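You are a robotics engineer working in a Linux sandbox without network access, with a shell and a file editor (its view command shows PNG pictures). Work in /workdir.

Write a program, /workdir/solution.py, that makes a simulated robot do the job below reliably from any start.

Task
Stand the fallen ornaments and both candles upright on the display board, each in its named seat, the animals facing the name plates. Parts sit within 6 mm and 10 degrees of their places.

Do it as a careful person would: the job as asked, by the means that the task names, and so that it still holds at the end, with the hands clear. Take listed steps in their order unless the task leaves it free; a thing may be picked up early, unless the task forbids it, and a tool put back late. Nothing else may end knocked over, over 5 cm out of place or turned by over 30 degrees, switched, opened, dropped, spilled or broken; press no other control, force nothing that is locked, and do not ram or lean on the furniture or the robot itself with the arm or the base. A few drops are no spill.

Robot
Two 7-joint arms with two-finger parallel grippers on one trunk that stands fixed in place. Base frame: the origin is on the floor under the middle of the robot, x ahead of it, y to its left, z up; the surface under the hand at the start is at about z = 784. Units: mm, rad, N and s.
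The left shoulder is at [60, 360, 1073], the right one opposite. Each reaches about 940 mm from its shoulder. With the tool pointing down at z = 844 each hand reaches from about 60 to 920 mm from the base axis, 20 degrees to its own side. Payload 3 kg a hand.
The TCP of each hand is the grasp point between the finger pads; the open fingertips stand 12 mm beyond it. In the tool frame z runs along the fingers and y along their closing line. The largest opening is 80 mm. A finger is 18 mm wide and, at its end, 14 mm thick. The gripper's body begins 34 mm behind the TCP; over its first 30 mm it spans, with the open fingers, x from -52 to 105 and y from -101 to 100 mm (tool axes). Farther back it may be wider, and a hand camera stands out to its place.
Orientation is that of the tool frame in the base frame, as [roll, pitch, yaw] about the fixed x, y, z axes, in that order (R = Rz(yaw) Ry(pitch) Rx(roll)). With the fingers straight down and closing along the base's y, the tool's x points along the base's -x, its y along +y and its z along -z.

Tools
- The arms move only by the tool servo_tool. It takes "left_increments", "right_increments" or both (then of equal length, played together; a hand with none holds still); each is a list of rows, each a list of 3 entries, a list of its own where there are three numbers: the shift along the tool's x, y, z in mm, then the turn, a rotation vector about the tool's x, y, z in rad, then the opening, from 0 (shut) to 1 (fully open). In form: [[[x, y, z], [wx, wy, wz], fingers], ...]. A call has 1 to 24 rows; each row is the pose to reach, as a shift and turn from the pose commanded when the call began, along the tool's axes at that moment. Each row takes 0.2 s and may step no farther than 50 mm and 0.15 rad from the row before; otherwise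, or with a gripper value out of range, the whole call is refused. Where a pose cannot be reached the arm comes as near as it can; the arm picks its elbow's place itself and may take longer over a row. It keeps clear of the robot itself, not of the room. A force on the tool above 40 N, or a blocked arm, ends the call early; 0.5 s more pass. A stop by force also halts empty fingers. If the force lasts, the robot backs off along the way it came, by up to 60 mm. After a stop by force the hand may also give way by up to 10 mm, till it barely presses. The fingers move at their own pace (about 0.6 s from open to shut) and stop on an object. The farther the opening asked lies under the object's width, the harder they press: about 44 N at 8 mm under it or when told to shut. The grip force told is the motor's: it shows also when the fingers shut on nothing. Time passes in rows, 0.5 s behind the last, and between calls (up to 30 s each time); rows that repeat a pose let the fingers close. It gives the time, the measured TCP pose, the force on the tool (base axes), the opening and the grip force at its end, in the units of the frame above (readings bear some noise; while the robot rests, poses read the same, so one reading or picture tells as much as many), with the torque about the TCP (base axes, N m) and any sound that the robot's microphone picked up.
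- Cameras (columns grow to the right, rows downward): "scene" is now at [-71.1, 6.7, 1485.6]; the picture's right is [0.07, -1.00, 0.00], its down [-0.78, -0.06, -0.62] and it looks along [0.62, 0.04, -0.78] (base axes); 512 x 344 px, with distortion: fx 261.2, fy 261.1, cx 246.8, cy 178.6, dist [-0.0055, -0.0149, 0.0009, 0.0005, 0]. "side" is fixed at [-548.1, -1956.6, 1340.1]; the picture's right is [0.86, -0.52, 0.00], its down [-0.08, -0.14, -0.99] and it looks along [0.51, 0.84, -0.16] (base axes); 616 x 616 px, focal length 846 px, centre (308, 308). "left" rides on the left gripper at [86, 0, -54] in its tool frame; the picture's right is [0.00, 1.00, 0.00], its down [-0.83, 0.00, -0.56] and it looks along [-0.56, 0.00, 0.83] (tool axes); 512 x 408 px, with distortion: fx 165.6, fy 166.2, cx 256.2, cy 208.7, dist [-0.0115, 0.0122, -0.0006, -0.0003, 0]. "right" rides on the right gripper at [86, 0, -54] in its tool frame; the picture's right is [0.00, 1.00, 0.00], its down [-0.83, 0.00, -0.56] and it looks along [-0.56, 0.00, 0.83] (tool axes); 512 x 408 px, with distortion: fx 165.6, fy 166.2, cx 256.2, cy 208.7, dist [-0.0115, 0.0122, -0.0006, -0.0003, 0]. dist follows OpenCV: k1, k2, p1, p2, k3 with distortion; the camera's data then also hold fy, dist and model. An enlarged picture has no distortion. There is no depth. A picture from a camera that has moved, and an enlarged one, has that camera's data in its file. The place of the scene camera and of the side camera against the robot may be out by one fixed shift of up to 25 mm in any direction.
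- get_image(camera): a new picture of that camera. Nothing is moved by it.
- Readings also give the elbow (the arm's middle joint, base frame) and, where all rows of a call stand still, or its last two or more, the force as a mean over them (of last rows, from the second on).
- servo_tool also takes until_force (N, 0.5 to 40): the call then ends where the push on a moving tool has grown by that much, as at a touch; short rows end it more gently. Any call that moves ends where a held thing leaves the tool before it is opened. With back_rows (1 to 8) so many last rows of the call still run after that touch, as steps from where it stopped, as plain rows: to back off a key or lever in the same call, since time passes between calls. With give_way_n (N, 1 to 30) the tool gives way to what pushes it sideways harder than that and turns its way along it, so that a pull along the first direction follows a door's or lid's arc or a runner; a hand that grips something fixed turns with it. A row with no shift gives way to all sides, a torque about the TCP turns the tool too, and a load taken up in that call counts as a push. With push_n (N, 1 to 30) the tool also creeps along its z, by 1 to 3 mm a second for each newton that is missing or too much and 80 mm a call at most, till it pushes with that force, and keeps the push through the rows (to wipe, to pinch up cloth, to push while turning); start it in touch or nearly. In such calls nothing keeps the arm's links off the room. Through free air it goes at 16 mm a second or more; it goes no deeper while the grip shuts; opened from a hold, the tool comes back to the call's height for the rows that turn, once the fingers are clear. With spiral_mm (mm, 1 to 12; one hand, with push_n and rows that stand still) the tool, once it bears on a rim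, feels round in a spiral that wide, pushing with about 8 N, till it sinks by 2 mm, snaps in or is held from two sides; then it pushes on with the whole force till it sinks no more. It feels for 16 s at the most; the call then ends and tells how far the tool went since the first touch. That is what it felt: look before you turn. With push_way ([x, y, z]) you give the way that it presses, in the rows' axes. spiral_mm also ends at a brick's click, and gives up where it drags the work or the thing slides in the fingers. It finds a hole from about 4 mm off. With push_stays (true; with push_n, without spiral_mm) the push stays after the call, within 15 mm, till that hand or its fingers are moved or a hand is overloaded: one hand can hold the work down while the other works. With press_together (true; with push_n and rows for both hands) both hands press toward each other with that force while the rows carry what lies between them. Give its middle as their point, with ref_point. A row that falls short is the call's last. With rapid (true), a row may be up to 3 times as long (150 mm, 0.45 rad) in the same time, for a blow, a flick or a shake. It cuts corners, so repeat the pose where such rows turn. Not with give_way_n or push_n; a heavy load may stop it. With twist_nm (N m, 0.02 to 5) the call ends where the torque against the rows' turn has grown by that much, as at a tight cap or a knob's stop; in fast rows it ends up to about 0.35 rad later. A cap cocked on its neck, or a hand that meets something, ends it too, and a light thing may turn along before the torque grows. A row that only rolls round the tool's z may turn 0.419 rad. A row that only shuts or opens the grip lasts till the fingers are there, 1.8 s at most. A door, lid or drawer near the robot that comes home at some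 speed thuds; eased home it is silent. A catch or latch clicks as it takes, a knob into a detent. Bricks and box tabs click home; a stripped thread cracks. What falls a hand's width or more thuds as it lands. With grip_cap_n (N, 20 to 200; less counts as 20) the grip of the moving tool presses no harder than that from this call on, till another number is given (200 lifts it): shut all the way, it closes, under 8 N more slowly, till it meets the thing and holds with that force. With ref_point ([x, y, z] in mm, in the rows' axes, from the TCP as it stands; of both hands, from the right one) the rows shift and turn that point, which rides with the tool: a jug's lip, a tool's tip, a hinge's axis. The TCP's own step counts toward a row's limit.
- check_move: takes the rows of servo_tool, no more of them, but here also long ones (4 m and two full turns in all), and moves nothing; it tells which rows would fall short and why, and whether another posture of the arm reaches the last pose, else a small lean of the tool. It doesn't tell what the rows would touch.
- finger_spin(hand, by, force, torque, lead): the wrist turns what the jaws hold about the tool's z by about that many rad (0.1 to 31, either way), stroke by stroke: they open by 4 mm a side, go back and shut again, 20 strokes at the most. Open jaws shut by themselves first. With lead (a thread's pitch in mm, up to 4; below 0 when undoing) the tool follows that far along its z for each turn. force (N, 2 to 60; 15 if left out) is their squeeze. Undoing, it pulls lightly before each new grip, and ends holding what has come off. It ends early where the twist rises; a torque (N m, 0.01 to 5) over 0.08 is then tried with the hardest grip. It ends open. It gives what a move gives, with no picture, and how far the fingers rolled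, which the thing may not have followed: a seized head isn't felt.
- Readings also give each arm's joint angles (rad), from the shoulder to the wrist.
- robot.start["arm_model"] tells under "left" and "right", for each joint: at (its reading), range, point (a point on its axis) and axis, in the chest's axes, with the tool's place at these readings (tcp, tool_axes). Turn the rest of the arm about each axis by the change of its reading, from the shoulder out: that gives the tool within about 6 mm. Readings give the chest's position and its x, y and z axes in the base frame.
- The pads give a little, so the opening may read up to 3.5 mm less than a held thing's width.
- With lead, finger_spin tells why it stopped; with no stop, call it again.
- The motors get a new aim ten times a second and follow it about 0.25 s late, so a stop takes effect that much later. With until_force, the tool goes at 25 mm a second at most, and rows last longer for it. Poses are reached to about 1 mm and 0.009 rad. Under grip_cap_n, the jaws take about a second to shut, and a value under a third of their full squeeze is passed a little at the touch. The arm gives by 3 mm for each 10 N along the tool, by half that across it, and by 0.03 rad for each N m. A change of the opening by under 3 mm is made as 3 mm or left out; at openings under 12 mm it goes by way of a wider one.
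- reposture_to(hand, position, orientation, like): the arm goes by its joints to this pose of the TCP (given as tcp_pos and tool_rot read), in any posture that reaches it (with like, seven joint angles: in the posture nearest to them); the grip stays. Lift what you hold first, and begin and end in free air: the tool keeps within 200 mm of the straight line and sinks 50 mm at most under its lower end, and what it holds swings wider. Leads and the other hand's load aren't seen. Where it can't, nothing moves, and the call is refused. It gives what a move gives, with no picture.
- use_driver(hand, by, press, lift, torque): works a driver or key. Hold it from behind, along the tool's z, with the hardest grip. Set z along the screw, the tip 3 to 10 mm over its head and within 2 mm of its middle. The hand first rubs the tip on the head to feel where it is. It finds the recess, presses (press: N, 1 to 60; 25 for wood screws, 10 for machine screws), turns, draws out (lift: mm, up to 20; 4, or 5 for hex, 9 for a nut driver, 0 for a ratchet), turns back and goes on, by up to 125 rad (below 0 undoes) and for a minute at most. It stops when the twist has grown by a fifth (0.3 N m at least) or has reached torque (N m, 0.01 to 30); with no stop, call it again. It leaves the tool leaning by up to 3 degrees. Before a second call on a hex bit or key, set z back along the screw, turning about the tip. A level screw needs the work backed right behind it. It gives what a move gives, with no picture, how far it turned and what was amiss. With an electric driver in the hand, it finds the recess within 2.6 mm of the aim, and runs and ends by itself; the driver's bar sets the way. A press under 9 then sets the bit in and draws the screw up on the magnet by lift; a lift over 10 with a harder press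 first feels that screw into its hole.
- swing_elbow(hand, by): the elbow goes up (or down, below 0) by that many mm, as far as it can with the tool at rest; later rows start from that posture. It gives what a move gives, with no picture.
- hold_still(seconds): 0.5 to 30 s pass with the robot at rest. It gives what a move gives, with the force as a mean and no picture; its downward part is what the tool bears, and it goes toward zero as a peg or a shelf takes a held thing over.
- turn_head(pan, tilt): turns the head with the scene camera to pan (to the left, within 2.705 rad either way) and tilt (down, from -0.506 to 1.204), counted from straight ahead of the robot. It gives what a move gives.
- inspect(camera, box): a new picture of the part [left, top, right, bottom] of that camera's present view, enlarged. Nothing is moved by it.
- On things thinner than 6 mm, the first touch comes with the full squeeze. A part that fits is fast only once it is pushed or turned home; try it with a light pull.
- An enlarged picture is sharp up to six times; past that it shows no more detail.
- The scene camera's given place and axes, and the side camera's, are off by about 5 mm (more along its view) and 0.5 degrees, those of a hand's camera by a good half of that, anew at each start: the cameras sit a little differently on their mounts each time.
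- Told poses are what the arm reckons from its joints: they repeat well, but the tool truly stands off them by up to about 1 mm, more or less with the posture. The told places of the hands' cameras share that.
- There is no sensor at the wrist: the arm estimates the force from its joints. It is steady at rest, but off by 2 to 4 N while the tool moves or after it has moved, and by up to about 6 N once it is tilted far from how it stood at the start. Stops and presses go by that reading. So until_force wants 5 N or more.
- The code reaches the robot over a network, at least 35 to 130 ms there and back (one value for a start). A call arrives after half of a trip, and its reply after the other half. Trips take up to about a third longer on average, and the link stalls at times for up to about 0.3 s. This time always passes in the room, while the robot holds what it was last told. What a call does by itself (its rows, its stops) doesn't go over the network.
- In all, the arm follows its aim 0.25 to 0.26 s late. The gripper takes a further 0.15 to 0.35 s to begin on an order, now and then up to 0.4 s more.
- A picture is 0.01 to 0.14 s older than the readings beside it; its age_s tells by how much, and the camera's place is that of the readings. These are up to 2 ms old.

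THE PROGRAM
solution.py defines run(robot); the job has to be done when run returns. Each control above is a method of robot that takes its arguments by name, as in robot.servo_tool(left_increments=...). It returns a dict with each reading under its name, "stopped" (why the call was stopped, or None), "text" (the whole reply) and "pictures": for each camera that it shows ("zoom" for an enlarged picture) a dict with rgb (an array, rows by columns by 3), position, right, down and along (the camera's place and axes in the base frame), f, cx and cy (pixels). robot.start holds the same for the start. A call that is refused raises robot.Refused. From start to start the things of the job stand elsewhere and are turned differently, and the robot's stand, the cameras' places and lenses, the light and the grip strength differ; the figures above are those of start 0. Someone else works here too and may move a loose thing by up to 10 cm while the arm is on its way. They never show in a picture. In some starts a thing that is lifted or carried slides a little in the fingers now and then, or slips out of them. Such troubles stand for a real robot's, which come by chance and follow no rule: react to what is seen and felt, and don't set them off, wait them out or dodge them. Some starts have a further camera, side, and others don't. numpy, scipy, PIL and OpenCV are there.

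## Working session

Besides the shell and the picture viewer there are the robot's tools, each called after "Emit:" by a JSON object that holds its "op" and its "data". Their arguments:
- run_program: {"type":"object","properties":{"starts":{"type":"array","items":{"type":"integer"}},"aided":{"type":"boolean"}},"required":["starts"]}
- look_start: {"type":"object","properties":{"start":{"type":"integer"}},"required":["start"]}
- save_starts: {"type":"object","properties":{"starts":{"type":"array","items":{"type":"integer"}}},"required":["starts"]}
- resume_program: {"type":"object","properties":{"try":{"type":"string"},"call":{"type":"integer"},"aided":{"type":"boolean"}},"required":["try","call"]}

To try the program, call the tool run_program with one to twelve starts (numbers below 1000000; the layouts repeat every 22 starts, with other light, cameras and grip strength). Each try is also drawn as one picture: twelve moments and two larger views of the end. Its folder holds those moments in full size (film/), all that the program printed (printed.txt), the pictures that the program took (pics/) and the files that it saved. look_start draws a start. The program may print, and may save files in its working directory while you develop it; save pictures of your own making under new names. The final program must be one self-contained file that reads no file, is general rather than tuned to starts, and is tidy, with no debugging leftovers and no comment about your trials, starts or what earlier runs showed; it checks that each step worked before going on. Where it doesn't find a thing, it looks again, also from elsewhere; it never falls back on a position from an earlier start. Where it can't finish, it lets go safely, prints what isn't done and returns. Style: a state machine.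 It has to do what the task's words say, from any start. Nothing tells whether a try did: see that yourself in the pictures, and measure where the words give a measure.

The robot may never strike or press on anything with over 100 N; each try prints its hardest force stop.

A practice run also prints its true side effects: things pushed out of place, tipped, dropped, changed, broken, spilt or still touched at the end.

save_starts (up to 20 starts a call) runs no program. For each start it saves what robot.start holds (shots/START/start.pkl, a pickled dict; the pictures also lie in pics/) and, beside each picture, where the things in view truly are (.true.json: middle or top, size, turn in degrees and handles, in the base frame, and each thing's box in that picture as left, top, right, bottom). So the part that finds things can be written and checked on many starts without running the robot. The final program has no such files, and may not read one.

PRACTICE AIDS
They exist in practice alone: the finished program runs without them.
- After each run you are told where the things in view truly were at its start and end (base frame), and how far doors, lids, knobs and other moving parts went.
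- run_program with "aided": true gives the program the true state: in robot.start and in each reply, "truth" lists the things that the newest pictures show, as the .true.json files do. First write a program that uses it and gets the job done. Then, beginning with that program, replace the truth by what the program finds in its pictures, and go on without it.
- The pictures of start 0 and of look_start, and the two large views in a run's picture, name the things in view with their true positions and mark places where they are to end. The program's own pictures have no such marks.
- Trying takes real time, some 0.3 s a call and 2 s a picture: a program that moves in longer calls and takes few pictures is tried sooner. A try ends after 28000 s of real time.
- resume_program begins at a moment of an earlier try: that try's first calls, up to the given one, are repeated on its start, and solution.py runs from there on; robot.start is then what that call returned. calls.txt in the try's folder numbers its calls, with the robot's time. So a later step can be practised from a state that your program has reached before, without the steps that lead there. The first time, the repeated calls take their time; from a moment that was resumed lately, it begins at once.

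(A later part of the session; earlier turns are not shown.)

```bash
cd /workdir; ls src dev tools runs; wc -l src/*.py; cat src/10_geometry.py src/30_arm.py
```

```text
dev:
base.py
e1.py
e2.py
e3.py
e4.py
fake.py
kin.py
minicell.py
offline.py

runs:
002_start1
004_start0
005_start0
006_start0
007_start0
008_start0
009_start0

src:
10_geometry.py
30_arm.py
35_shapes.py
36_room.py
40_hand.py
50_camera.py
52_board.py
54_finder.py
60_cell.py

tools:
ba.py
cam.py
carve.py
fitlib.py
flowers.npy
grid.py
mont.py
poses0.pkl
rests.py
run.sh
shapes0.py
shapes1.pkl
summ.py
t1.py
  147 src/10_geometry.py
  155 src/30_arm.py
  220 src/35_shapes.py
   32 src/36_room.py
  182 src/40_hand.py
  156 src/50_camera.py
   94 src/52_board.py
  124 src/54_finder.py
   66 src/60_cell.py
 1176 total
import functools
import itertools
import math

import cv2
import numpy as np
from scipy import ndimage
from scipy.sparse.csgraph import dijkstra
from scipy.spatial.distance import cdist
from scipy.spatial.transform import Rotation


class Trouble(Exception):
    """A step did not work; the state machine recovers and looks again."""


# ------------------------------------------------------------------ geometry

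DEG = math.pi / 180
X, Y, Z = np.eye(3)
HANDS = ("left", "right")


def unit(v):
    v = np.asarray(v, float)
    return v / np.linalg.norm(v, axis=-1, keepdims=True)


def turn(axis, degrees):
    return Rotation.from_rotvec(np.asarray(axis, float) * degrees * DEG).as_matrix()


def rotvec(matrix):
    return Rotation.from_matrix(matrix).as_rotvec()


def pose(rotation=None, position=(0, 0, 0)):
    result = np.eye(4)
    if rotation is not None:
        result[:3, :3] = rotation
    result[:3, 3] = position
    return result


def inverse(frame):
    return np.linalg.inv(frame)


def apply(frames, points):
    """Points (n, 3) or one point through one frame or a stack of frames."""
    points = np.asarray(points, float)
    moved = np.atleast_2d(points) @ np.swapaxes(frames[..., :3, :3], -1, -2) + frames[..., None, :3, 3]
    return moved[..., 0, :] if points.ndim == 1 else moved


def shifted(frame, shift):
    """The frame moved along the base axes."""
    return pose(None, shift) @ frame


def backed(tool, distance):
    """The tool drawn back along its fingers."""
    return tool @ pose(None, (0, 0, -distance))


def twist(change):
    """A small motion from a shift and a rotation vector."""
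    return pose(Rotation.from_rotvec(change[3:]).as_matrix(), change[:3])


def difference(a, b, at=(0, 0, 0)):
    """Distance in mm (of the point 'at') and angle in degrees between two frames."""
    angle = np.linalg.norm(rotvec(a[:3, :3].T @ b[:3, :3])) / DEG
    return float(np.linalg.norm(apply(a, at) - apply(b, at))), float(angle)


def between(a, b, count):
    """Frames along the straight way from a to b, without a itself."""
    step = inverse(a) @ b
    change = np.r_[step[:3, 3], rotvec(step[:3, :3])]
    return np.array([a @ twist(change * k / count) for k in range(1, count + 1)])


def tool_pose(position, approach, closing):
    z = unit(approach)
    y = unit(closing - z * np.dot(closing, z))
    return pose(np.column_stack([np.cross(y, z), y, z]), position)


def looking(eye, target):
    """A frame at the eye whose z points at the target."""
    sight = unit(target - eye)
    return tool_pose(eye, sight, np.eye(3)[np.abs(sight).argmin()])


def hanging(position, yaw=0, lean=0):
    """The tool pointing down, turned about the vertical and leant toward its camera."""
    return pose(turn(Z, yaw) @ turn(Y, 180 - lean), position)


class Boxes:
    """Oriented boxes, each given as (frame, lower corner, upper corner)."""

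    def __init__(self, boxes):
        self.boxes = [(frame, np.array(low, float), np.array(high, float)) for frame, low, high in boxes]
        self.axes = np.hstack([frame[:3, :3] for frame, _, _ in self.boxes])
        self.offset = np.hstack([apply(frame, (low + high) / 2) @ frame[:3, :3] for frame, low, high in self.boxes])
        self.half = np.array([(high - low) / 2 for _, low, high in self.boxes])

    def distance(self, points):
        """Signed distance of each point to the nearest box."""
        out = np.abs(points @ self.axes - self.offset).reshape(points.shape[:-1] + self.half.shape) - self.half
        deepest = np.maximum(np.maximum(out[..., 0], out[..., 1]), out[..., 2])
        out = np.maximum(out, 0)
        return (np.sqrt(np.einsum("...i,...i->...", out, out)) + np.minimum(deepest, 0)).min(-1)

    def cut(self, eye, points, grow):
        """Whether a box, grown a little, lies between the eye and each point."""
        start = (eye @ self.axes - self.offset).reshape(self.half.shape)
        way = ((points - eye) @ self.axes).reshape((-1,) + self.half.shape)
        way[way == 0] = 1e-9
        middle, spread = -start / way, (self.half + grow) / np.abs(way)
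        enter, leave = (middle - spread).max(2), (middle + spread).min(2)
        return ((enter < leave) & (enter > 0) & (enter < 1.02)).any(1)

    def edge_points(self, spacing):
        points = []
        for frame, low, high in self.boxes:
            counts = np.ceil((high - low) / spacing).astype(int) + 1
            grid = np.array(list(itertools.product(*map(np.linspace, low, high, counts))))
            points.append(apply(frame, grid[((grid == low) | (grid == high)).sum(1) >= 2]))
        return np.vstack(points)

    def moved(self, frame):
        return [(frame @ own, low, high) for own, low, high in self.boxes]


def move_balls(frames, balls):
    centres = apply(frames, balls[:, :3])
    return np.concatenate([centres, np.broadcast_to(balls[:, 3:], centres.shape[:-1] + (1,))], -1)


def ball_gaps(moving, fixed):
    """Least gap between each set of moving balls (n, k, 4) and the fixed balls (m, 4)."""
    flat = moving.reshape(-1, 4)
    gaps = (cdist(flat[:, :3], fixed[:, :3]) - fixed[:, 3]).min(1) - flat[:, 3]
    return gaps.reshape(moving.shape[:2]).min(1)


# ------------------------------------------------------- the robot's own body

OPENING = 80.0
PAD_MIDDLE = 3.0
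WRIST_BALLS = np.array([(0, 0, -135, 46), (0, 0, -175, 46), (0, 0, -210, 47), (42, 55, -140, 30),
                        (42, -55, -140, 30), (0, 80, -120, 16), (0, -80, -120, 16)], float)


class Gripper:
    """The hand's outline in its tool frame, for one opening."""

    known = {}

    def __init__(self, opening):
        half, same = opening / 2, np.eye(4)
        fingers = [(side, low, high) for side in (same, pose(turn(Z, 180))) for low, high in (
            ((-9, half, -7), (9, half + 14, 12)),
            ((-10, half + 3, -15), (10, half + 20, -7)),
            ((-10.5, half + 3, -34), (10.5, half + 26.5, -15)))]
        palm = [(same, (-20, -101, -46), (20, 101, -34))]
        body = [(same, (-25, -102, -114), (25, 102, -46)),
                (same, (-53, -16, -84), (-25, 16, -41)),
                (pose(turn(Y, -34), (90.5, 0, -64.5)), (-12.5, -16, -16), (12.5, 16, 16)),
                (pose(turn(Y, -21), (52, 0, -82)), (-30, -7, -7), (30, 7, 7))]
        self.in_view = Boxes(fingers + palm)
        self.boxes = Boxes(fingers + palm + body)
        self.points = np.pad(self.boxes.edge_points(26), ((0, 0), (0, 1)))
        self.fine_points = np.pad(self.boxes.edge_points(6), ((0, 0), (0, 1)))

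    @classmethod
    def at(cls, opening):
        opening = round(float(np.clip(opening, 0, OPENING)))
        if opening not in cls.known:
            cls.known[opening] = cls(opening)
        return cls.known[opening]


class Obstacles:
    """Boxes and balls that a hand, its arm and its load have to keep clear of."""

    def __init__(self, boxes, balls):
        self.boxes = Boxes(boxes)
        self.balls = np.vstack(list(balls) + [[(0, 0, -1e4, 0)]])

    def near(self, balls, reach=60):
        centres, radii = balls[..., :3].reshape(-1, 3), balls[..., 3:].reshape(-1, 1)
        low, high = (centres - radii).min(0) - reach, (centres + radii).max(0) + reach
        inside = ((self.balls[:, :3] + self.balls[:, 3:] > low) & (self.balls[:, :3] - self.balls[:, 3:] < high)).all(1)
        inside[-1] = True
        return self.balls[inside]

    def ball_gap(self, balls):
        """Clearance of each set of balls (n, k, 4)."""
        to_boxes = (self.boxes.distance(balls[..., :3]) - balls[..., 3]).min(1)
        return np.minimum(to_boxes, ball_gaps(balls, self.near(balls)))

    def hand_gap(self, tools, opening):
        """Clearance of the gripper and its wrist at each tool pose (n, 4, 4)."""
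        gripper = Gripper.at(opening)
        points = move_balls(tools, gripper.points)
        near = self.near(points)
        to_balls = (gripper.boxes.distance(apply(inverse(tools), near[:, :3])) - near[:, 3]).min(1)
        to_boxes = self.boxes.distance(points[..., :3]).min(1)
        return np.minimum(np.minimum(to_balls, to_boxes), self.ball_gap(move_balls(tools, WRIST_BALLS)))


class Arm:
    """Kinematics and rough outline of one arm, from the robot's arm model."""

    REST = np.array([0, -0.3, 0, 2.2, 0, 1.2, -0.4])
    STIFFNESS = np.array([0.05, 0.1, 0.6, 0, 0.1, 0, 0.02])

    def __init__(self, model, chest):
        self.at = np.array(model["at"])
        self.low, self.high = np.array(model["range"]).T
        self.points = apply(chest, model["point"])
        self.axes = unit(model["axis"]) @ chest[:3, :3].T
        self.tool = chest @ pose(Rotation.from_matrix(np.array(model["tool_axes"]).T).as_matrix(), model["tcp"])
        self.cross = np.array([np.cross(np.eye(3), axis) for axis in self.axes])
        self.shoulder = self.points[1]
        self.column = np.array([(*(self.shoulder - Z * drop), radius)
                                for drop, radius in ((0, 125), (110, 70), (190, 75), (270, 100))])
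        upper, elbow, wrist = self.points[2], self.points[3], self.points[4]
        back = self.axes[4] * np.sign(self.axes[4] @ (elbow - wrist))
        inward = -self.axes[5] * np.sign(self.shoulder[1])
        balls = [(2, self.shoulder + (upper - self.shoulder) * t, 66) for t in (0.45, 0.75)]
        balls += [(3, elbow + self.axes[3] * side, 62) for side in (-50, 50)]
        balls += [(4, wrist + back * along + inward * side, radius) for along, side, radius in (
            (330, 0, 62), (270, 0, 60), (215, 15, 60), (165, 60, 50), (115, 82, 44), (65, 88, 46),
            (0, 78, 55), (0, 30, 56), (0, 0, 54))]
        self.link = np.array([link for link, _, _ in balls])
        self.balls = np.array([(*centre, radius) for _, centre, radius in balls])

    def links(self, joints):
        """Motion of each link from the model's posture: (n, 7, 4, 4) for joints (n, 7)."""
        angle = (joints - self.at)[..., None, None]
        steps = np.zeros(joints.shape + (4, 4))
        steps[..., :3, :3] = np.eye(3) + np.sin(angle) * self.cross + (1 - np.cos(angle)) * (self.cross @ self.cross)
        steps[..., :3, 3] = self.points - np.einsum("nkij,kj->nki", steps[..., :3, :3], self.points)
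        steps[..., 3, 3] = 1
        for k in range(1, 7):
            steps[:, k] = steps[:, k - 1] @ steps[:, k]
        return steps

    def outline(self, joints):
        """Tool poses and the balls of the links."""
        links = self.links(joints)
        own = links[:, self.link]
        balls = np.tile(self.balls, (len(joints), 1, 1))
        balls[..., :3] = np.einsum("nkij,kj->nki", own[..., :3, :3], self.balls[:, :3]) + own[..., :3, 3]
        return links[:, 6] @ self.tool, balls

    def refine(self, tools, joints, rounds, relax):
        """Damped least squares from the given joints; returns the joints and which of them arrived."""
        joints = joints.copy()
        for k in range(rounds):
            links = self.links(joints)
            now = links[:, 6] @ self.tool
            error = np.hstack([(tools[:, :3, 3] - now[:, :3, 3]) / 300,
                               rotvec(tools[:, :3, :3] @ np.swapaxes(now[:, :3, :3], 1, 2))])
            axes = np.einsum("nkij,kj->nki", links[..., :3, :3], self.axes)
            points = np.einsum("nkij,kj->nki", links[..., :3, :3], self.points) + links[..., :3, 3]
            jacobian = np.concatenate([np.cross(axes, now[:, None, :3, 3] - points) / 300, axes], 2)
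            pull = np.zeros_like(joints)
            if relax and k < rounds - 6:
                pull = 0.6 * self.STIFFNESS * (self.REST - joints)
                pull += np.maximum(0, self.low + 0.4 - joints) - np.maximum(0, joints - self.high + 0.4)
            rest = error - np.einsum("nki,nk->ni", jacobian, pull)
            solved = np.linalg.solve(np.swapaxes(jacobian, 1, 2) @ jacobian + 1e-3 * np.eye(6), rest[..., None])
            step = pull + (jacobian @ solved)[..., 0]
            step *= np.minimum(1, 0.5 / np.maximum(np.abs(step).max(1, keepdims=True), 1e-9))
            joints = np.clip(joints + step, self.low + 0.08, self.high - 0.08)
        return joints, np.linalg.norm(error, axis=1) < 0.003

    def postures(self, tools):
        """Several postures for each tool pose (n, k, 7) and their costs (n, k), infinite where there is none."""
        seeds = np.array([(0, 0.1, 0, 2.0, q5, 1.2, q7) for q5 in (-1.2, 1.2) for q7 in (-2.6, -0.8, 1.0)])
        seeds = np.tile(seeds, (len(tools), 1, 1))
        wrist = apply(tools, (0, 0, -200)) - self.shoulder
        seeds[..., 0] = np.arctan2(wrist[:, 1], wrist[:, 0])[:, None] * self.axes[0, 2]
        joints, found = self.refine(np.repeat(tools, seeds.shape[1], 0), seeds.reshape(-1, 7), 32, True)
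        return joints.reshape(seeds.shape), np.where(found, self.awkwardness(joints), np.inf).reshape(seeds.shape[:2])

    def awkwardness(self, joints):
        slack = np.minimum(joints - self.low, self.high - joints)
        stretched = np.maximum(0, 0.9 - joints[..., 3])
        return ((self.STIFFNESS * (joints - self.REST) ** 2).sum(-1)
                + 20 * (np.maximum(0, 0.4 - slack) ** 2).sum(-1) + 20 * stretched ** 2)

    def follow(self, joints, tools):
        """Joints along a run of tool poses, or None where the arm cannot follow."""
        path, found = self.refine(tools, np.tile(joints, (len(tools), 1)), 14, False)
        return path if found.all() else None
```

```bash
cd /workdir; cat src/35_shapes.py src/36_room.py
```

```text
# ------------------------------------------------------- the things of the job

ONE, PAIR, ROUND, SQUARE = range(4)
SIDE_RESTS = ((0, 0), (88, 0), (-88, 0), (113, -4), (-113, -4), (180, -6), (0, 40))


class Grasp:
    """A tool pose in a thing's own frame, with the widths and the worth that go with it."""

    def __init__(self, tool, width, cost):
        self.tool, self.width, self.cost = tool, width, cost
        self.opening = min(OPENING, 4 * math.ceil((width + 10) / 4))


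class Shape:
    """A thing's form. Each part is the hull of some spheres (x, y, z, radius) and has one colour.

    The origin is the middle of the footprint, z is up and x is where an animal looks. Rests are the
    (roll, pitch) at which it can lie; the sign is the colour that it is spotted by. A grip is a point,
    a closing line and what using it costs. A disc (z, radius, up or down) is a pale round face.
    """

    def __init__(self, parts, sign, rests, grips, middle, folds=1, foliage=(), discs=()):
        self.sign, self.grips, self.middle, self.folds = sign, grips, np.array(middle, float), folds
        self.rests = [turn(Y, pitch) @ turn(X, roll) for roll, pitch in rests]
        self.discs = discs
        self.foliage = np.array(foliage, float).reshape(-1, 4)
        self.parts, balls = [], [self.foliage]
        for colour, kind, spheres in parts:
            spheres = np.array(spheres, float)
            if kind in (ONE, PAIR):
                for side in (1, -1)[:1 + kind]:
                    self.parts.append((colour, spheres * (1, side, 1, 1)))
                    balls += [self.strung(a, b) for a, b in itertools.combinations_with_replacement(self.parts[-1][1], 2)]
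            else:
                self.parts.append((colour, np.vstack([self.ring(sphere, kind, 32 if kind == ROUND else 4) for sphere in spheres])))
                balls.append(self.packed(*spheres, kind))
        self.spheres = np.vstack([spheres for _, spheres in self.parts])
        self.balls = np.unique(np.vstack(balls).round(2), axis=0)
        low, high = (self.spheres[:, :3] - self.spheres[:, 3:]).min(0), (self.spheres[:, :3] + self.spheres[:, 3:]).max(0)
        self.centre, self.radius, self.height = (low + high) / 2, np.linalg.norm(high - low) / 2, high[2]
        self.least_width = (high - low).min()
        marked = np.vstack([self.foliage] + [spheres for colour, spheres in self.parts if colour == sign])
        self.sign_centre = np.average(marked[:, :3], 0, marked[:, 3] ** 2)

    @staticmethod
    def strung(a, b):
        return np.linspace(a, b, 1 + math.ceil(np.linalg.norm((a - b)[:3]) / max(5, 0.8 * min(a[3], b[3]))))

    @staticmethod
    def ring(sphere, kind, count):
        angles = (np.arange(count) / count + 1 / 8) * 2 * math.pi
        around = np.column_stack([np.cos(angles), np.sin(angles)])
        if kind == SQUARE:
            around /= np.abs(around).max(1, keepdims=True)
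        return np.hstack([around * sphere[0], np.tile(sphere[2:], (count, 1))])

    def packed(self, bottom, top, kind, radius=7.0):
        """Balls that line the walls of a round or square part."""
        bottom, top = [np.array([x + r - radius, 0, z + end * (r - radius), radius])
                       for (x, _, z, r), end in ((bottom, -1), (top, 1))]
        if top[2] < bottom[2]:
            return np.zeros((0, 4))
        layers = np.linspace(bottom, top, 2 + int((top[2] - bottom[2]) / 12))
        return np.vstack([self.ring(layer, kind, 8 if top[0] < 13 else 16) for layer in layers])

    def silhouettes(self, local, count):
        """Each part's silhouette for an eye that sees the thing at this pose: corners and supporting lines."""
        angles = np.arange(count) * 2 * math.pi / count
        ways = np.column_stack([np.cos(angles), np.sin(angles)])
        centres, radii = apply(local, self.spheres[:, :3]), self.spheres[:, 3:]
        along, depth = centres[:, :2] @ ways.T, np.maximum(centres[:, 2:], radii + 1)
        reach = (along * depth + radii * np.sqrt(along ** 2 + depth ** 2 - radii ** 2)) / (depth ** 2 - radii ** 2)
        ends = np.cumsum([0] + [len(spheres) for _, spheres in self.parts])
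        outermost = np.array([first + reach[first:end].argmax(0) for first, end in zip(ends, ends[1:])])
        lines = reach[outermost, np.arange(count)]
        normals = unit(np.dstack([np.broadcast_to(ways, lines.shape + (2,)), -lines]))
        return centres[outermost] + normals * radii[outermost], lines, ways

    def outline(self, frame, eye, spacing=1.5):
        """Points on the outline as seen from the eye, their outward normals and the part that each belongs to."""
        sight = looking(eye, apply(frame, self.centre))
        corners, lines, ways = self.silhouettes(inverse(sight) @ frame, 48)
        sides = (np.roll(corners, -1, 1) - corners).reshape(-1, 3)
        normals = np.cross(sides, unit(corners.reshape(-1, 3)))
        lengths = np.linalg.norm(normals, axis=1)
        ends = np.cumsum(lengths)
        stations = np.arange(spacing / 2, ends[-1], spacing)
        side = np.searchsorted(ends, stations)
        points = corners.reshape(-1, 3)[side] + sides[side] * (1 - (ends[side] - stations) / lengths[side])[:, None]
        part = side // len(ways)
        outside = (((points[:, :2] / points[:, 2:]) @ ways.T)[:, None] - lines).max(2) * points[:, 2:]
        outside[np.arange(len(points)), part] = 1
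        free = outside.min(1) > 0.05
        pieces = [(apply(sight, points[free]), unit(normals[side[free]]) @ sight[:3, :3].T, part[free])]
        for rim in self.disc_rims(frame, eye):
            across = unit(np.cross(np.roll(rim, -1, 0) - np.roll(rim, 1, 0), rim - eye))
            pieces.append((rim, across, np.full(len(rim), len(self.parts))))
        return [np.concatenate(column) for column in zip(*pieces)]

    def disc_rims(self, frame, eye):
        """The rims of the discs that face the eye."""
        own = apply(inverse(frame), eye)
        return [apply(frame, self.ring((radius, 0, z, 0), ROUND, 48)[:, :3])
                for z, radius, facing in self.discs if unit(own - Z * z)[2] * facing > 0.2]

    def lowest(self, frame):
        """Height of the lowest point, foliage aside."""
        return float((apply(frame, self.spheres[:, :3])[:, 2] - self.spheres[:, 3]).min())

    def resting(self, rotation, place):
        """The pose with this rotation that has its centre over a place on the ground."""
        frame = pose(rotation, np.asarray(place, float) - rotation @ self.centre)
        return shifted(frame, Z * (place[2] - self.lowest(frame)))

    def grasps(self):
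        """All ways to grip along the grips that keep the hand clear of the thing."""
        found = []
        for point, closing, cost in self.grips:
            across = unit(np.cross(closing, np.cross(-Z if abs(closing[2]) < 0.7 else Y, closing)))
            for angle, flip, shallow in itertools.product(range(0, 360, 10), (1, -1), (0, 3.5)):
                tool = backed(tool_pose(point, turn(closing, angle) @ across, closing * flip), PAD_MIDDLE + shallow)
                balls = move_balls(inverse(tool), self.balls)
                outside = np.maximum(np.abs(balls[:, [0, 2]] - (0, PAD_MIDDLE)) - 9, 0)
                bulge = balls[:, 3] ** 2 - (outside ** 2).sum(1)
                sides, bulge = balls[bulge > 0, 1], np.sqrt(bulge[bulge > 0])
                if not len(sides):
                    continue
                low, high = (sides - bulge).min(), (sides + bulge).max()
                grasp = Grasp(tool @ pose(None, Y * (low + high) / 2), high - low, cost + shallow / 20)
                balls[:, 1] -= (low + high) / 2
                swept = np.vstack([balls + (0, 0, back, 0) for back in (0, 8, 16, 28)])
                slack = (Gripper.at(grasp.opening).boxes.distance(swept[:, :3]) - swept[:, 3]).min()
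                pinched = (Gripper.at(grasp.width + 1).boxes.distance(balls[:, :3]) - balls[:, 3]).min()
                if slack > 1.5 and pinched > -0.5 and abs(low + high) < 10:
                    grasp.cost += max(0, 4 - slack) / 3
                    found.append(grasp)
        return found


def animal_grips(hip, waist, shoulder, height):
    """By the flanks, or from back to belly between the legs."""
    flanks = [((x, 0, height), Y, abs(x - waist) / 60) for x in np.linspace(hip, shoulder, 5)]
    return flanks + [((waist, 0, height), turn(X, roll) @ Z, abs(roll) / 100) for roll in range(-40, 41, 10)]


SHAPES = {
    "lion": Shape([
        ("ochre", ONE, [(-19.5, 0, 37.3, 10.8), (17.1, 0, 38.1, 13.6), (-27.7, 0, 39.8, 4.0)]),
        ("brown", ONE, [(31.0, 0, 45.4, 15.6)]),
        ("ochre", ONE, [(43.1, 0, 46.5, 9.1), (53.3, 0, 42.3, 4.8)]),
        ("ochre", PAIR, [(-21.4, 9.9, 29.1, 5.4), (-21.0, 9.8, 4.4, 4.0)]),
        ("ochre", PAIR, [(21.1, 9.6, 30.0, 5.4), (21.1, 9.4, 4.4, 4.0)]),
        ("ochre", ONE, [(-30.4, 0, 42.3, 1.5), (-41.4, 0, 21.8, 2.5)])],
        "ochre", SIDE_RESTS, animal_grips(-23, 0, 8, 36), (11, 0, 37)),
    "panda": Shape([
        ("white", ONE, [(-15.3, 0, 35.0, 15.4), (7.4, 0, 35.9, 16.2)]),
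        ("black", ONE, [(19.5, 0, 35.4, 16.8)]),
        ("white", ONE, [(42.0, 0, 40.4, 12.9), (52.5, 0, 37.3, 6.3), (37.2, 0, 40.0, 11.0)]),
        ("black", PAIR, [(41.8, 8.1, 53.1, 3.3)]),
        ("black", PAIR, [(-18.8, 9.4, 23.9, 6.8), (-19.2, 9.4, 6.0, 5.4)]),
        ("black", PAIR, [(19.7, 9.6, 28.0, 7.5), (19.3, 9.6, 6.0, 5.4)]),
        ("black", ONE, [(-10.8, 0, 28.2, 9.8), (13.2, 0, 28.2, 9.7)])],
        "black", SIDE_RESTS, animal_grips(-21, 0, 24, 35), (8, 0, 33)),
    "rhino": Shape([
        ("slate", ONE, [(-17.2, 0, 36.9, 16.2), (19.1, 0, 37.1, 17.3)]),
        ("slate", ONE, [(31.8, 0, 36.5, 12.6), (54.1, 0, 28.8, 7.4)]),
        ("slate", ONE, [(56.8, 0, 34.9, 3.4), (62.8, 0, 48.7, 0.9)]),
        ("slate", PAIR, [(36.2, 6.5, 50.7, 1.8)]),
        ("slate", PAIR, [(-19.9, 11.0, 30.6, 8.5), (-20.1, 11.1, 6.3, 5.8)]),
        ("slate", PAIR, [(19.9, 10.9, 31.0, 8.6), (20.0, 11.1, 6.3, 5.8)]),
        ("slate", ONE, [(-33.1, 0, 42.2, 2.0), (-37.2, 0, 28.3, 1.8)])],
        "slate", SIDE_RESTS, animal_grips(-23, 0, 23, 35), (6, 0, 33)),
    "tiger": Shape([
        ("orange", ONE, [(-28.3, 0, 40.2, 12.5), (13.8, 0, 37.4, 14.0)]),
        ("orange", PAIR, [(19.5, 5.1, 50.6, 6.9), (18.8, 9.0, 33.0, 7.0)]),
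        ("orange", ONE, [(28.6, 0, 38.5, 13.5), (45.5, 0, 40.7, 10.3)]),
        ("orange", ONE, [(53.3, 0, 41.4, 13.4), (65.8, 0, 35.2, 6.2)]),
        ("orange", PAIR, [(45.4, 12.2, 56.3, 3.4), (48.0, 8.0, 50.0, 3.6)]),
        ("orange", PAIR, [(18.5, 9.0, 32.9, 6.7), (23.1, 8.8, 5.0, 3.7)]),
        ("orange", PAIR, [(23.5, 8.6, 4.0, 4.0), (28.1, 8.3, 3.0, 2.8)]),
        ("orange", ONE, [(-29.3, 7.6, 38.0, 8.9), (-22.5, 9.3, 21.1, 5.8)]),
        ("orange", ONE, [(-23.1, 10.0, 20.9, 4.5), (-30.1, 9.5, 13.9, 3.5), (-29.6, 10.2, 4.0, 4.0)]),
        ("orange", ONE, [(-29.2, 9.9, 4.0, 4.0), (-22.9, 9.5, 3.4, 3.4)]),
        ("orange", ONE, [(-29.9, -8.2, 37.9, 10.4), (-26.5, -9.6, 22.7, 5.5)]),
        ("orange", ONE, [(-26.6, -9.8, 22.2, 4.4), (-35.9, -10.7, 13.9, 3.3), (-34.6, -10.0, 3.9, 3.9)]),
        ("orange", ONE, [(-34.5, -9.7, 4.1, 4.1), (-28.0, -10.1, 3.4, 3.2)]),
        ("orange", ONE, [(-40.2, 0, 44.9, 2.8), (-47.3, 0, 38.2, 2.7)]),
        ("orange", ONE, [(-47.2, 0, 38.0, 2.4), (-53.9, 0, 18.3, 2.4)]),
        ("orange", ONE, [(-53.5, 0, 17.7, 2.1), (-64.7, 0, 13.2, 2.2)])],
        "orange", SIDE_RESTS, animal_grips(-30, -3, 23, 38), (8, 0, 36)),
    "candle": Shape(
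        [("gold", ROUND, [(22.3, 0, 1.5, 1.5), (25.0, 0, 61.0, 0.5)])],
        "gold", ((0, 0), (-88, 0), (180, 0)),
        [((0, 0, z), turn(Z, yaw) @ X, abs(z - 33) / 40) for z in (31, 40, 47) for yaw in range(0, 180, 15)]
        + [((0, 0, 31), Z, 1.0)], (0, 0, 29), folds=24, discs=((0, 15.5, -1), (61.5, 23.8, 1))),
    "spray": Shape([
        ("white", SQUARE, [(16.0, 0, 1.5, 1.5), (16.5, 0, 2.5, 1.5)]),
        ("green", SQUARE, [(15.5, 0, 5.5, 2.5), (15.5, 0, 30.0, 2.5)]),
        ("white", SQUARE, [(15.5, 0, 34.0, 2.5), (15.5, 0, 87.3, 2.5)]),
        ("grey", ROUND, [(9.5, 0, 88.0, 1.2), (9.4, 0, 106.0, 2.0)])],
        "green", ((0, 0), (90, 0)),
        [((0, 0, z), closing, abs(z - 48) / 60) for z in (48, 62, 76) for closing in (X, Y)], (0, 0, 48), folds=4),
    "flowers": Shape(
        [("white", SQUARE, [(24.0, 0, 3.0, 3.0), (33.2, 0, 78.0, 3.0)])],
        "leaf", ((0, 0), (0, 84)),
        [((x, 0, z), Y, (60 - z) / 30 + abs(x) / 40) for x in (0, -8) for z in (40, 46, 52)], (-5, 0, 70), folds=4,
        foliage=[(-70, -10, 94, 22), (-2, -36, 98, 18), (10, 0, 114, 33), (-86, -4, 126, 39), (-42, 16, 130, 55),
                 (-34, 64, 138, 29), (-86, -56, 142, 24), (-142, -36, 150, 20), (-34, -88, 154, 27), (-30, -4, 162, 63),
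                 (-96, 12, 168, 48), (-2, -36, 182, 50), (-90, -72, 194, 36), (-106, -136, 198, 27), (-58, -100, 210, 42),
                 (-58, 48, 210, 40), (-16, -114, 222, 42), (-22, 0, 226, 74), (-86, -160, 234, 23), (-134, -144, 240, 36),
                 (-46, -12, 238, 58), (18, -60, 242, 39), (18, 84, 262, 23), (-76, -128, 270, 30), (2, -44, 270, 56),
                 (10, -120, 274, 21), (-18, -32, 282, 49), (26, -76, 298, 40), (34, 62, 302, 32), (18, 0, 294, 44)]),
}

# The air freshener at the back is no part of the job, but the hands must keep clear of it.
FRESHENER = Shape([("white", SQUARE, [(17, 0, 10, 20), (14, 0, 192, 20)])], "white", ((0, 0),), [], (0, 0, 100), folds=4)


# ---------------------------------------------- the board and the room round it
# Places are in the board's frame: origin in the middle of its top, x away from the name plates.

TABLE_HEIGHT = 784.0
BOARD_HALF = np.array([65.0, 340.0])
BOARD_THICKNESS = 17.0
POCKET_DEPTH = 6.0
PLATE_X, PLATE_HALF = -51.5, np.array([9.15, 34.25])
SEAT_X = 11.4
TABLE_LOW, TABLE_HIGH = np.array([-333.0, -373.0]), np.array([417.0, 385.0])
FURNITURE = (
    ((-333, -373, -50), (417, 1200, -BOARD_THICKNESS)),                       # table top
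    ((*-BOARD_HALF, -BOARD_THICKNESS), (*BOARD_HALF, 0)),                     # board
    ((417, -1500, -800), (700, 1500, 1500)),                                  # wall
    ((-20, 385, -20), (417, 505, 1500)),                                      # pillar
    ((-90, 505, -20), (417, 1200, 1500)),                                     # other people's things
    ((200, -1500, -800), (417, -480, 1500)))                                  # dresser and curtain
BEHIND_BOARD = ((70, -480, -20), (417, 385, 205))
ROBOT_STAND = ((-400, -500, 0), (170, 500, 742))                              # in the base frame


class Seat:
    def __init__(self, name, y, length, width):
        self.name, self.centre, self.half = name, np.array([SEAT_X, y, 0.0]), np.array([length, width]) / 2
        self.round = name == "candle"


SEATS = [Seat("spray", 289.8, 39.5, 39.5), Seat("panda", 207.0, 55.5, 37), Seat("rhino", 123.8, 58.5, 40),
         Seat("candle", 40.5, 54, 54), Seat("candle", -42.7, 54, 54), Seat("lion", -124.2, 58, 32),
         Seat("tiger", -201.7, 89, 34), Seat("flowers", -297.3, 60.5, 60.5)]
```

```bash
cd /workdir; cat src/40_hand.py src/60_cell.py
```

```text
# -------------------------------------------------------------------- motion

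TRAVEL_MARGIN = 22.0
TOUCH_N = 7.0
GRIP_N = 35.0


class Hand:
    """One arm with its gripper: readings, planned travel and guarded straight moves."""

    def __init__(self, cell, name):
        start = cell.robot.start
        self.cell, self.name = cell, name
        self.arm = Arm(start["arm_model"][name], pose(np.array(start["chest axes"]).T, start["chest position"]))
        self.fingers = min(1.0, start[name + "_width"] / OPENING)
        self.load = None
        self.load_pose = None
        self.random = np.random.default_rng(0)

    def reading(self, key):
        return self.cell.readings[f"{self.name}_{key}"]

    @property
    def tool(self):
        return pose(Rotation.from_euler("xyz", self.reading("tool_rot")).as_matrix(), self.reading("tcp_pos"))

    @property
    def joints(self):
        return np.array(self.reading("joint angles"))

    @property
    def width(self):
        return self.reading("width")

    @property
    def other(self):
        return self.cell.hands[HANDS[1 - HANDS.index(self.name)]]

    def load_balls(self):
        return move_balls(self.load_pose, self.load.shape.balls) if self.load else None

    def solid(self, joints=None, opening=None, gripper=True):
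        """Boxes and balls of this arm, as an obstacle to the other one."""
        tools, links = self.arm.outline((self.joints if joints is None else joints)[None])
        balls = [links[0], self.arm.column, move_balls(tools[0], WRIST_BALLS)]
        if not gripper:
            return [], balls
        if self.load:
            balls.append(move_balls(tools[0], self.load_balls()))
        return Gripper.at(self.width if opening is None else opening).boxes.moved(tools[0]), balls

    def gap(self, joints, obstacles, opening, load=None):
        """Clearance of the whole arm and of a load (balls in the tool frame) at each posture."""
        tools, links = self.arm.outline(joints)
        gap = np.minimum(obstacles.hand_gap(tools, opening), obstacles.ball_gap(links))
        gap = np.minimum(gap, ball_gaps(move_balls(tools, Gripper.at(opening).points[::3]), self.arm.column))
        if load is not None:
            load = move_balls(tools, load)
            own = [ball_gaps(one[None], np.vstack([arm[:-4], self.arm.column]))[0] for one, arm in zip(load, links)]
            gap = np.minimum(gap, np.minimum(obstacles.ball_gap(load), own))
        return gap

    def way_free(self, a, b, obstacles, margin):
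        joints = np.linspace(a, b, int(np.abs(b - a).max() / 0.045) + 2)
        load = self.load_balls()
        return all(self.gap(part, obstacles, self.width, load).min() >= margin
                   for part in (joints[2::5], joints) if len(part))

    def detours(self, start, goal, count, spread):
        """Postures that put the tool above or beside its straight way."""
        mix = np.clip(self.random.uniform(-0.2, 1.2, (count, 1)), 0, 1)
        joints = start + (goal - start) * mix + self.random.normal(0, spread, (count, 7))
        tools = self.arm.outline(np.vstack([start, goal, joints]))[0]
        offsets = self.random.uniform((-200, -120, 0), (80, 120, 300), (count, 3)) * self.random.random((count, 1)) ** 0.7
        tools[2:, :3, 3] = tools[0, :3, 3] + (tools[1, :3, 3] - tools[0, :3, 3]) * mix + offsets
        joints, found = self.arm.refine(tools[2:], joints, 12, False)
        return joints[found]

    def find_way(self, goal, obstacles):
        """Postures to pass on a clear way to the goal: a lazily checked road map."""
        start, load = self.joints, self.load_balls()
        ends = self.gap(np.array([start, goal]), obstacles, self.width, load)
        margin = min(TRAVEL_MARGIN, ends.min() - 0.25 * abs(ends.min()) - 1)
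        if self.way_free(start, goal, obstacles, margin):
            return [goal]
        for count, spread in ((50, 0.05), (120, 0.25), (240, 0.6)):
            nodes = np.vstack([start, goal, self.detours(start, goal, count, spread)])
            gaps = self.gap(nodes, obstacles, self.width, load)
            usable = (gaps > margin + 3) | (np.arange(len(nodes)) < 2)
            nodes, toll = nodes[usable], np.maximum(0, 50 - gaps[usable]) / 100
            height = self.arm.outline(nodes)[0][:, 2, 3]
            toll += (height - height.min()) / (250 if self.load else 1000)
            length = cdist(*[nodes * (1.5, 1.5, 1, 1.2, 0.7, 0.7, 0.4)] * 2) + 0.2 + (toll[:, None] + toll[None]) / 2
            checked = set()
            for _ in range(3 * count):
                total, before = dijkstra(length, indices=0, return_predecessors=True)
                if not np.isfinite(total[1]):
                    break
                way = [1]
                while way[0] != 0:
                    way.insert(0, before[way[0]])
                for a, b in zip(way, way[1:]):
                    if (a, b) not in checked and not self.way_free(nodes[a], nodes[b], obstacles, margin):
                        length[a, b] = length[b, a] = 0
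                        break
                    checked.add((a, b))
                else:
                    return list(nodes[way[1:]])
        raise Trouble(f"no clear way for the {self.name} hand")

    def hops(self, a, b):
        """Splits a way in joint space until the tool stays near the straight line of each piece."""
        places = self.arm.outline(np.linspace(a, b, 11))[0][:, :3, 3]
        astray = np.linalg.norm(places - np.linspace(places[0], places[-1], 11), axis=1).max()
        if astray < 130 and places[:, 2].min() > places[[0, -1], 2].min() - 30:
            return [b]
        return self.hops(a, (a + b) / 2) + self.hops((a + b) / 2, b)

    def travel(self, goal, tool=None, obstacles=None):
        """Goes through free air to a posture."""
        way = [self.joints] + self.find_way(goal, obstacles or self.cell.obstacles(self))
        stops = [hop for a, b in zip(way, way[1:]) for hop in self.hops(a, b)]
        tools = self.arm.outline(np.array(stops))[0]
        if tool is not None:
            tools[-1] = tool
        for joints, target in zip(stops, tools):
            reply = self.cell.call("reposture_to", hand=self.name, position=target[:3, 3].tolist(), like=joints.tolist(),
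                                   orientation=Rotation.from_matrix(target[:3, :3]).as_euler("xyz").tolist())
            self.check(reply)
            if difference(self.tool, target)[0] > 8:
                raise Trouble(f"the {self.name} hand did not arrive")

    def check(self, reply):
        if self.load and self.width < 0.5 * self.load.shape.least_width:
            raise Trouble(f"the {self.load.name} slipped out of the {self.name} hand")
        if reply["stopped"]:
            raise Trouble(reply["stopped"])

    def line(self, target, step=25.0, touch=None):
        """Moves straight to the target. With touch (N) it ends at a touch, and then returns True."""
        options = {"until_force": touch} if touch else {}
        while True:
            change = inverse(self.tool) @ target
            shift, spin = change[:3, 3], rotvec(change[:3, :3])
            count = max(1, math.ceil(max(np.linalg.norm(shift) / step, np.linalg.norm(spin) / 0.1)))
            rows = [[(shift * k / count).tolist(), (spin * k / count).tolist(), self.fingers]
                    for k in range(1, min(count, 24) + 1)]
            reply = self.cell.call("servo_tool", **{self.name + "_increments": rows}, **options)
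            if touch and "as much as was asked" in (reply["stopped"] or ""):
                self.check({"stopped": None})
                return True
            self.check(reply)
            if count <= 24:
                break
        distance, angle = difference(self.tool, target)
        if distance > 6 or angle > 3:
            raise Trouble(f"the {self.name} hand fell short")
        return False

    def settle(self, target):
        """Moves straight to the target and takes out the error that remains."""
        for _ in range(3):
            distance, angle = difference(self.tool, target)
            if distance < 0.35 and angle < 0.25:
                break
            self.line(target)

    def open(self, opening):
        self.fingers = float(np.clip(opening / OPENING, 0, 1))
        for _ in range(3):
            if abs(self.width - self.fingers * OPENING) > 2:
                self.cell.call("servo_tool", **{self.name + "_increments": [[[0, 0, 0], [0, 0, 0], self.fingers]]})

    def shut(self):
        self.fingers = 0.0
        for _ in range(3):
            self.cell.call("servo_tool", grip_cap_n=GRIP_N, **{self.name + "_increments": [[[0, 0, 0], [0, 0, 0], 0.0]]})
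            if self.reading("gripper_force") > 0.5 * GRIP_N:
                break
        return self.width


# ------------------------------------------------------- what the robot knows

class Thing:
    """One thing of the job. Its pose is None while it is held or has not been found."""

    def __init__(self, name, shape):
        self.name, self.shape = name, shape
        self.pose = None
        self.last_seen = None
        self.seat = None
        self.picks = 0

    @property
    def balls(self):
        return move_balls(self.pose, self.shape.balls)

    @property
    def centre(self):
        return apply(self.pose, self.shape.centre)

    @property
    def upright(self):
        return self.pose[2, 2] > math.cos(12 * DEG)


class Cell:
    """The robot with its latest readings, and the places of everything round it."""

    def __init__(self, robot):
        self.robot, self.readings = robot, dict(robot.start)
        self.hands = {name: Hand(self, name) for name in HANDS}
        self.cameras = {name: Camera(self, name) for name in HANDS + ("scene",)}
        self.things = [Thing(seat.name, SHAPES[seat.name]) for seat in SEATS]
        self.freshener = Thing("air freshener", FRESHENER)
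        self.board = None

    def call(self, control, **arguments):
        try:
            reply = getattr(self.robot, control)(**arguments)
        except self.robot.Refused as refusal:
            raise Trouble(f"{control} was refused: {refusal}") from None
        self.readings.update(reply)
        return reply

    @property
    def table_height(self):
        return self.board[2, 3] - BOARD_THICKNESS

    def placed(self, without=()):
        return [thing for thing in self.things + [self.freshener] if thing.pose is not None and thing not in without]

    def screens(self, thing=None):
        return [other.balls for other in self.placed([thing])]

    def obstacles(self, hand=None, without=(), extra=((), ())):
        """The room and the placed things, and for a given hand the other arm as it stands."""
        boxes = [(self.board, low, high) for low, high in FURNITURE] + [(np.eye(4), *ROBOT_STAND), *extra[0]]
        balls = [thing.balls for thing in self.placed(without)] + list(extra[1])
        if self.freshener.pose is None:
            boxes.append((self.board, *BEHIND_BOARD))
        if hand:
            other_boxes, other_balls = hand.other.solid()
            boxes, balls = boxes + other_boxes, balls + other_balls
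        return Obstacles(boxes, balls)
```

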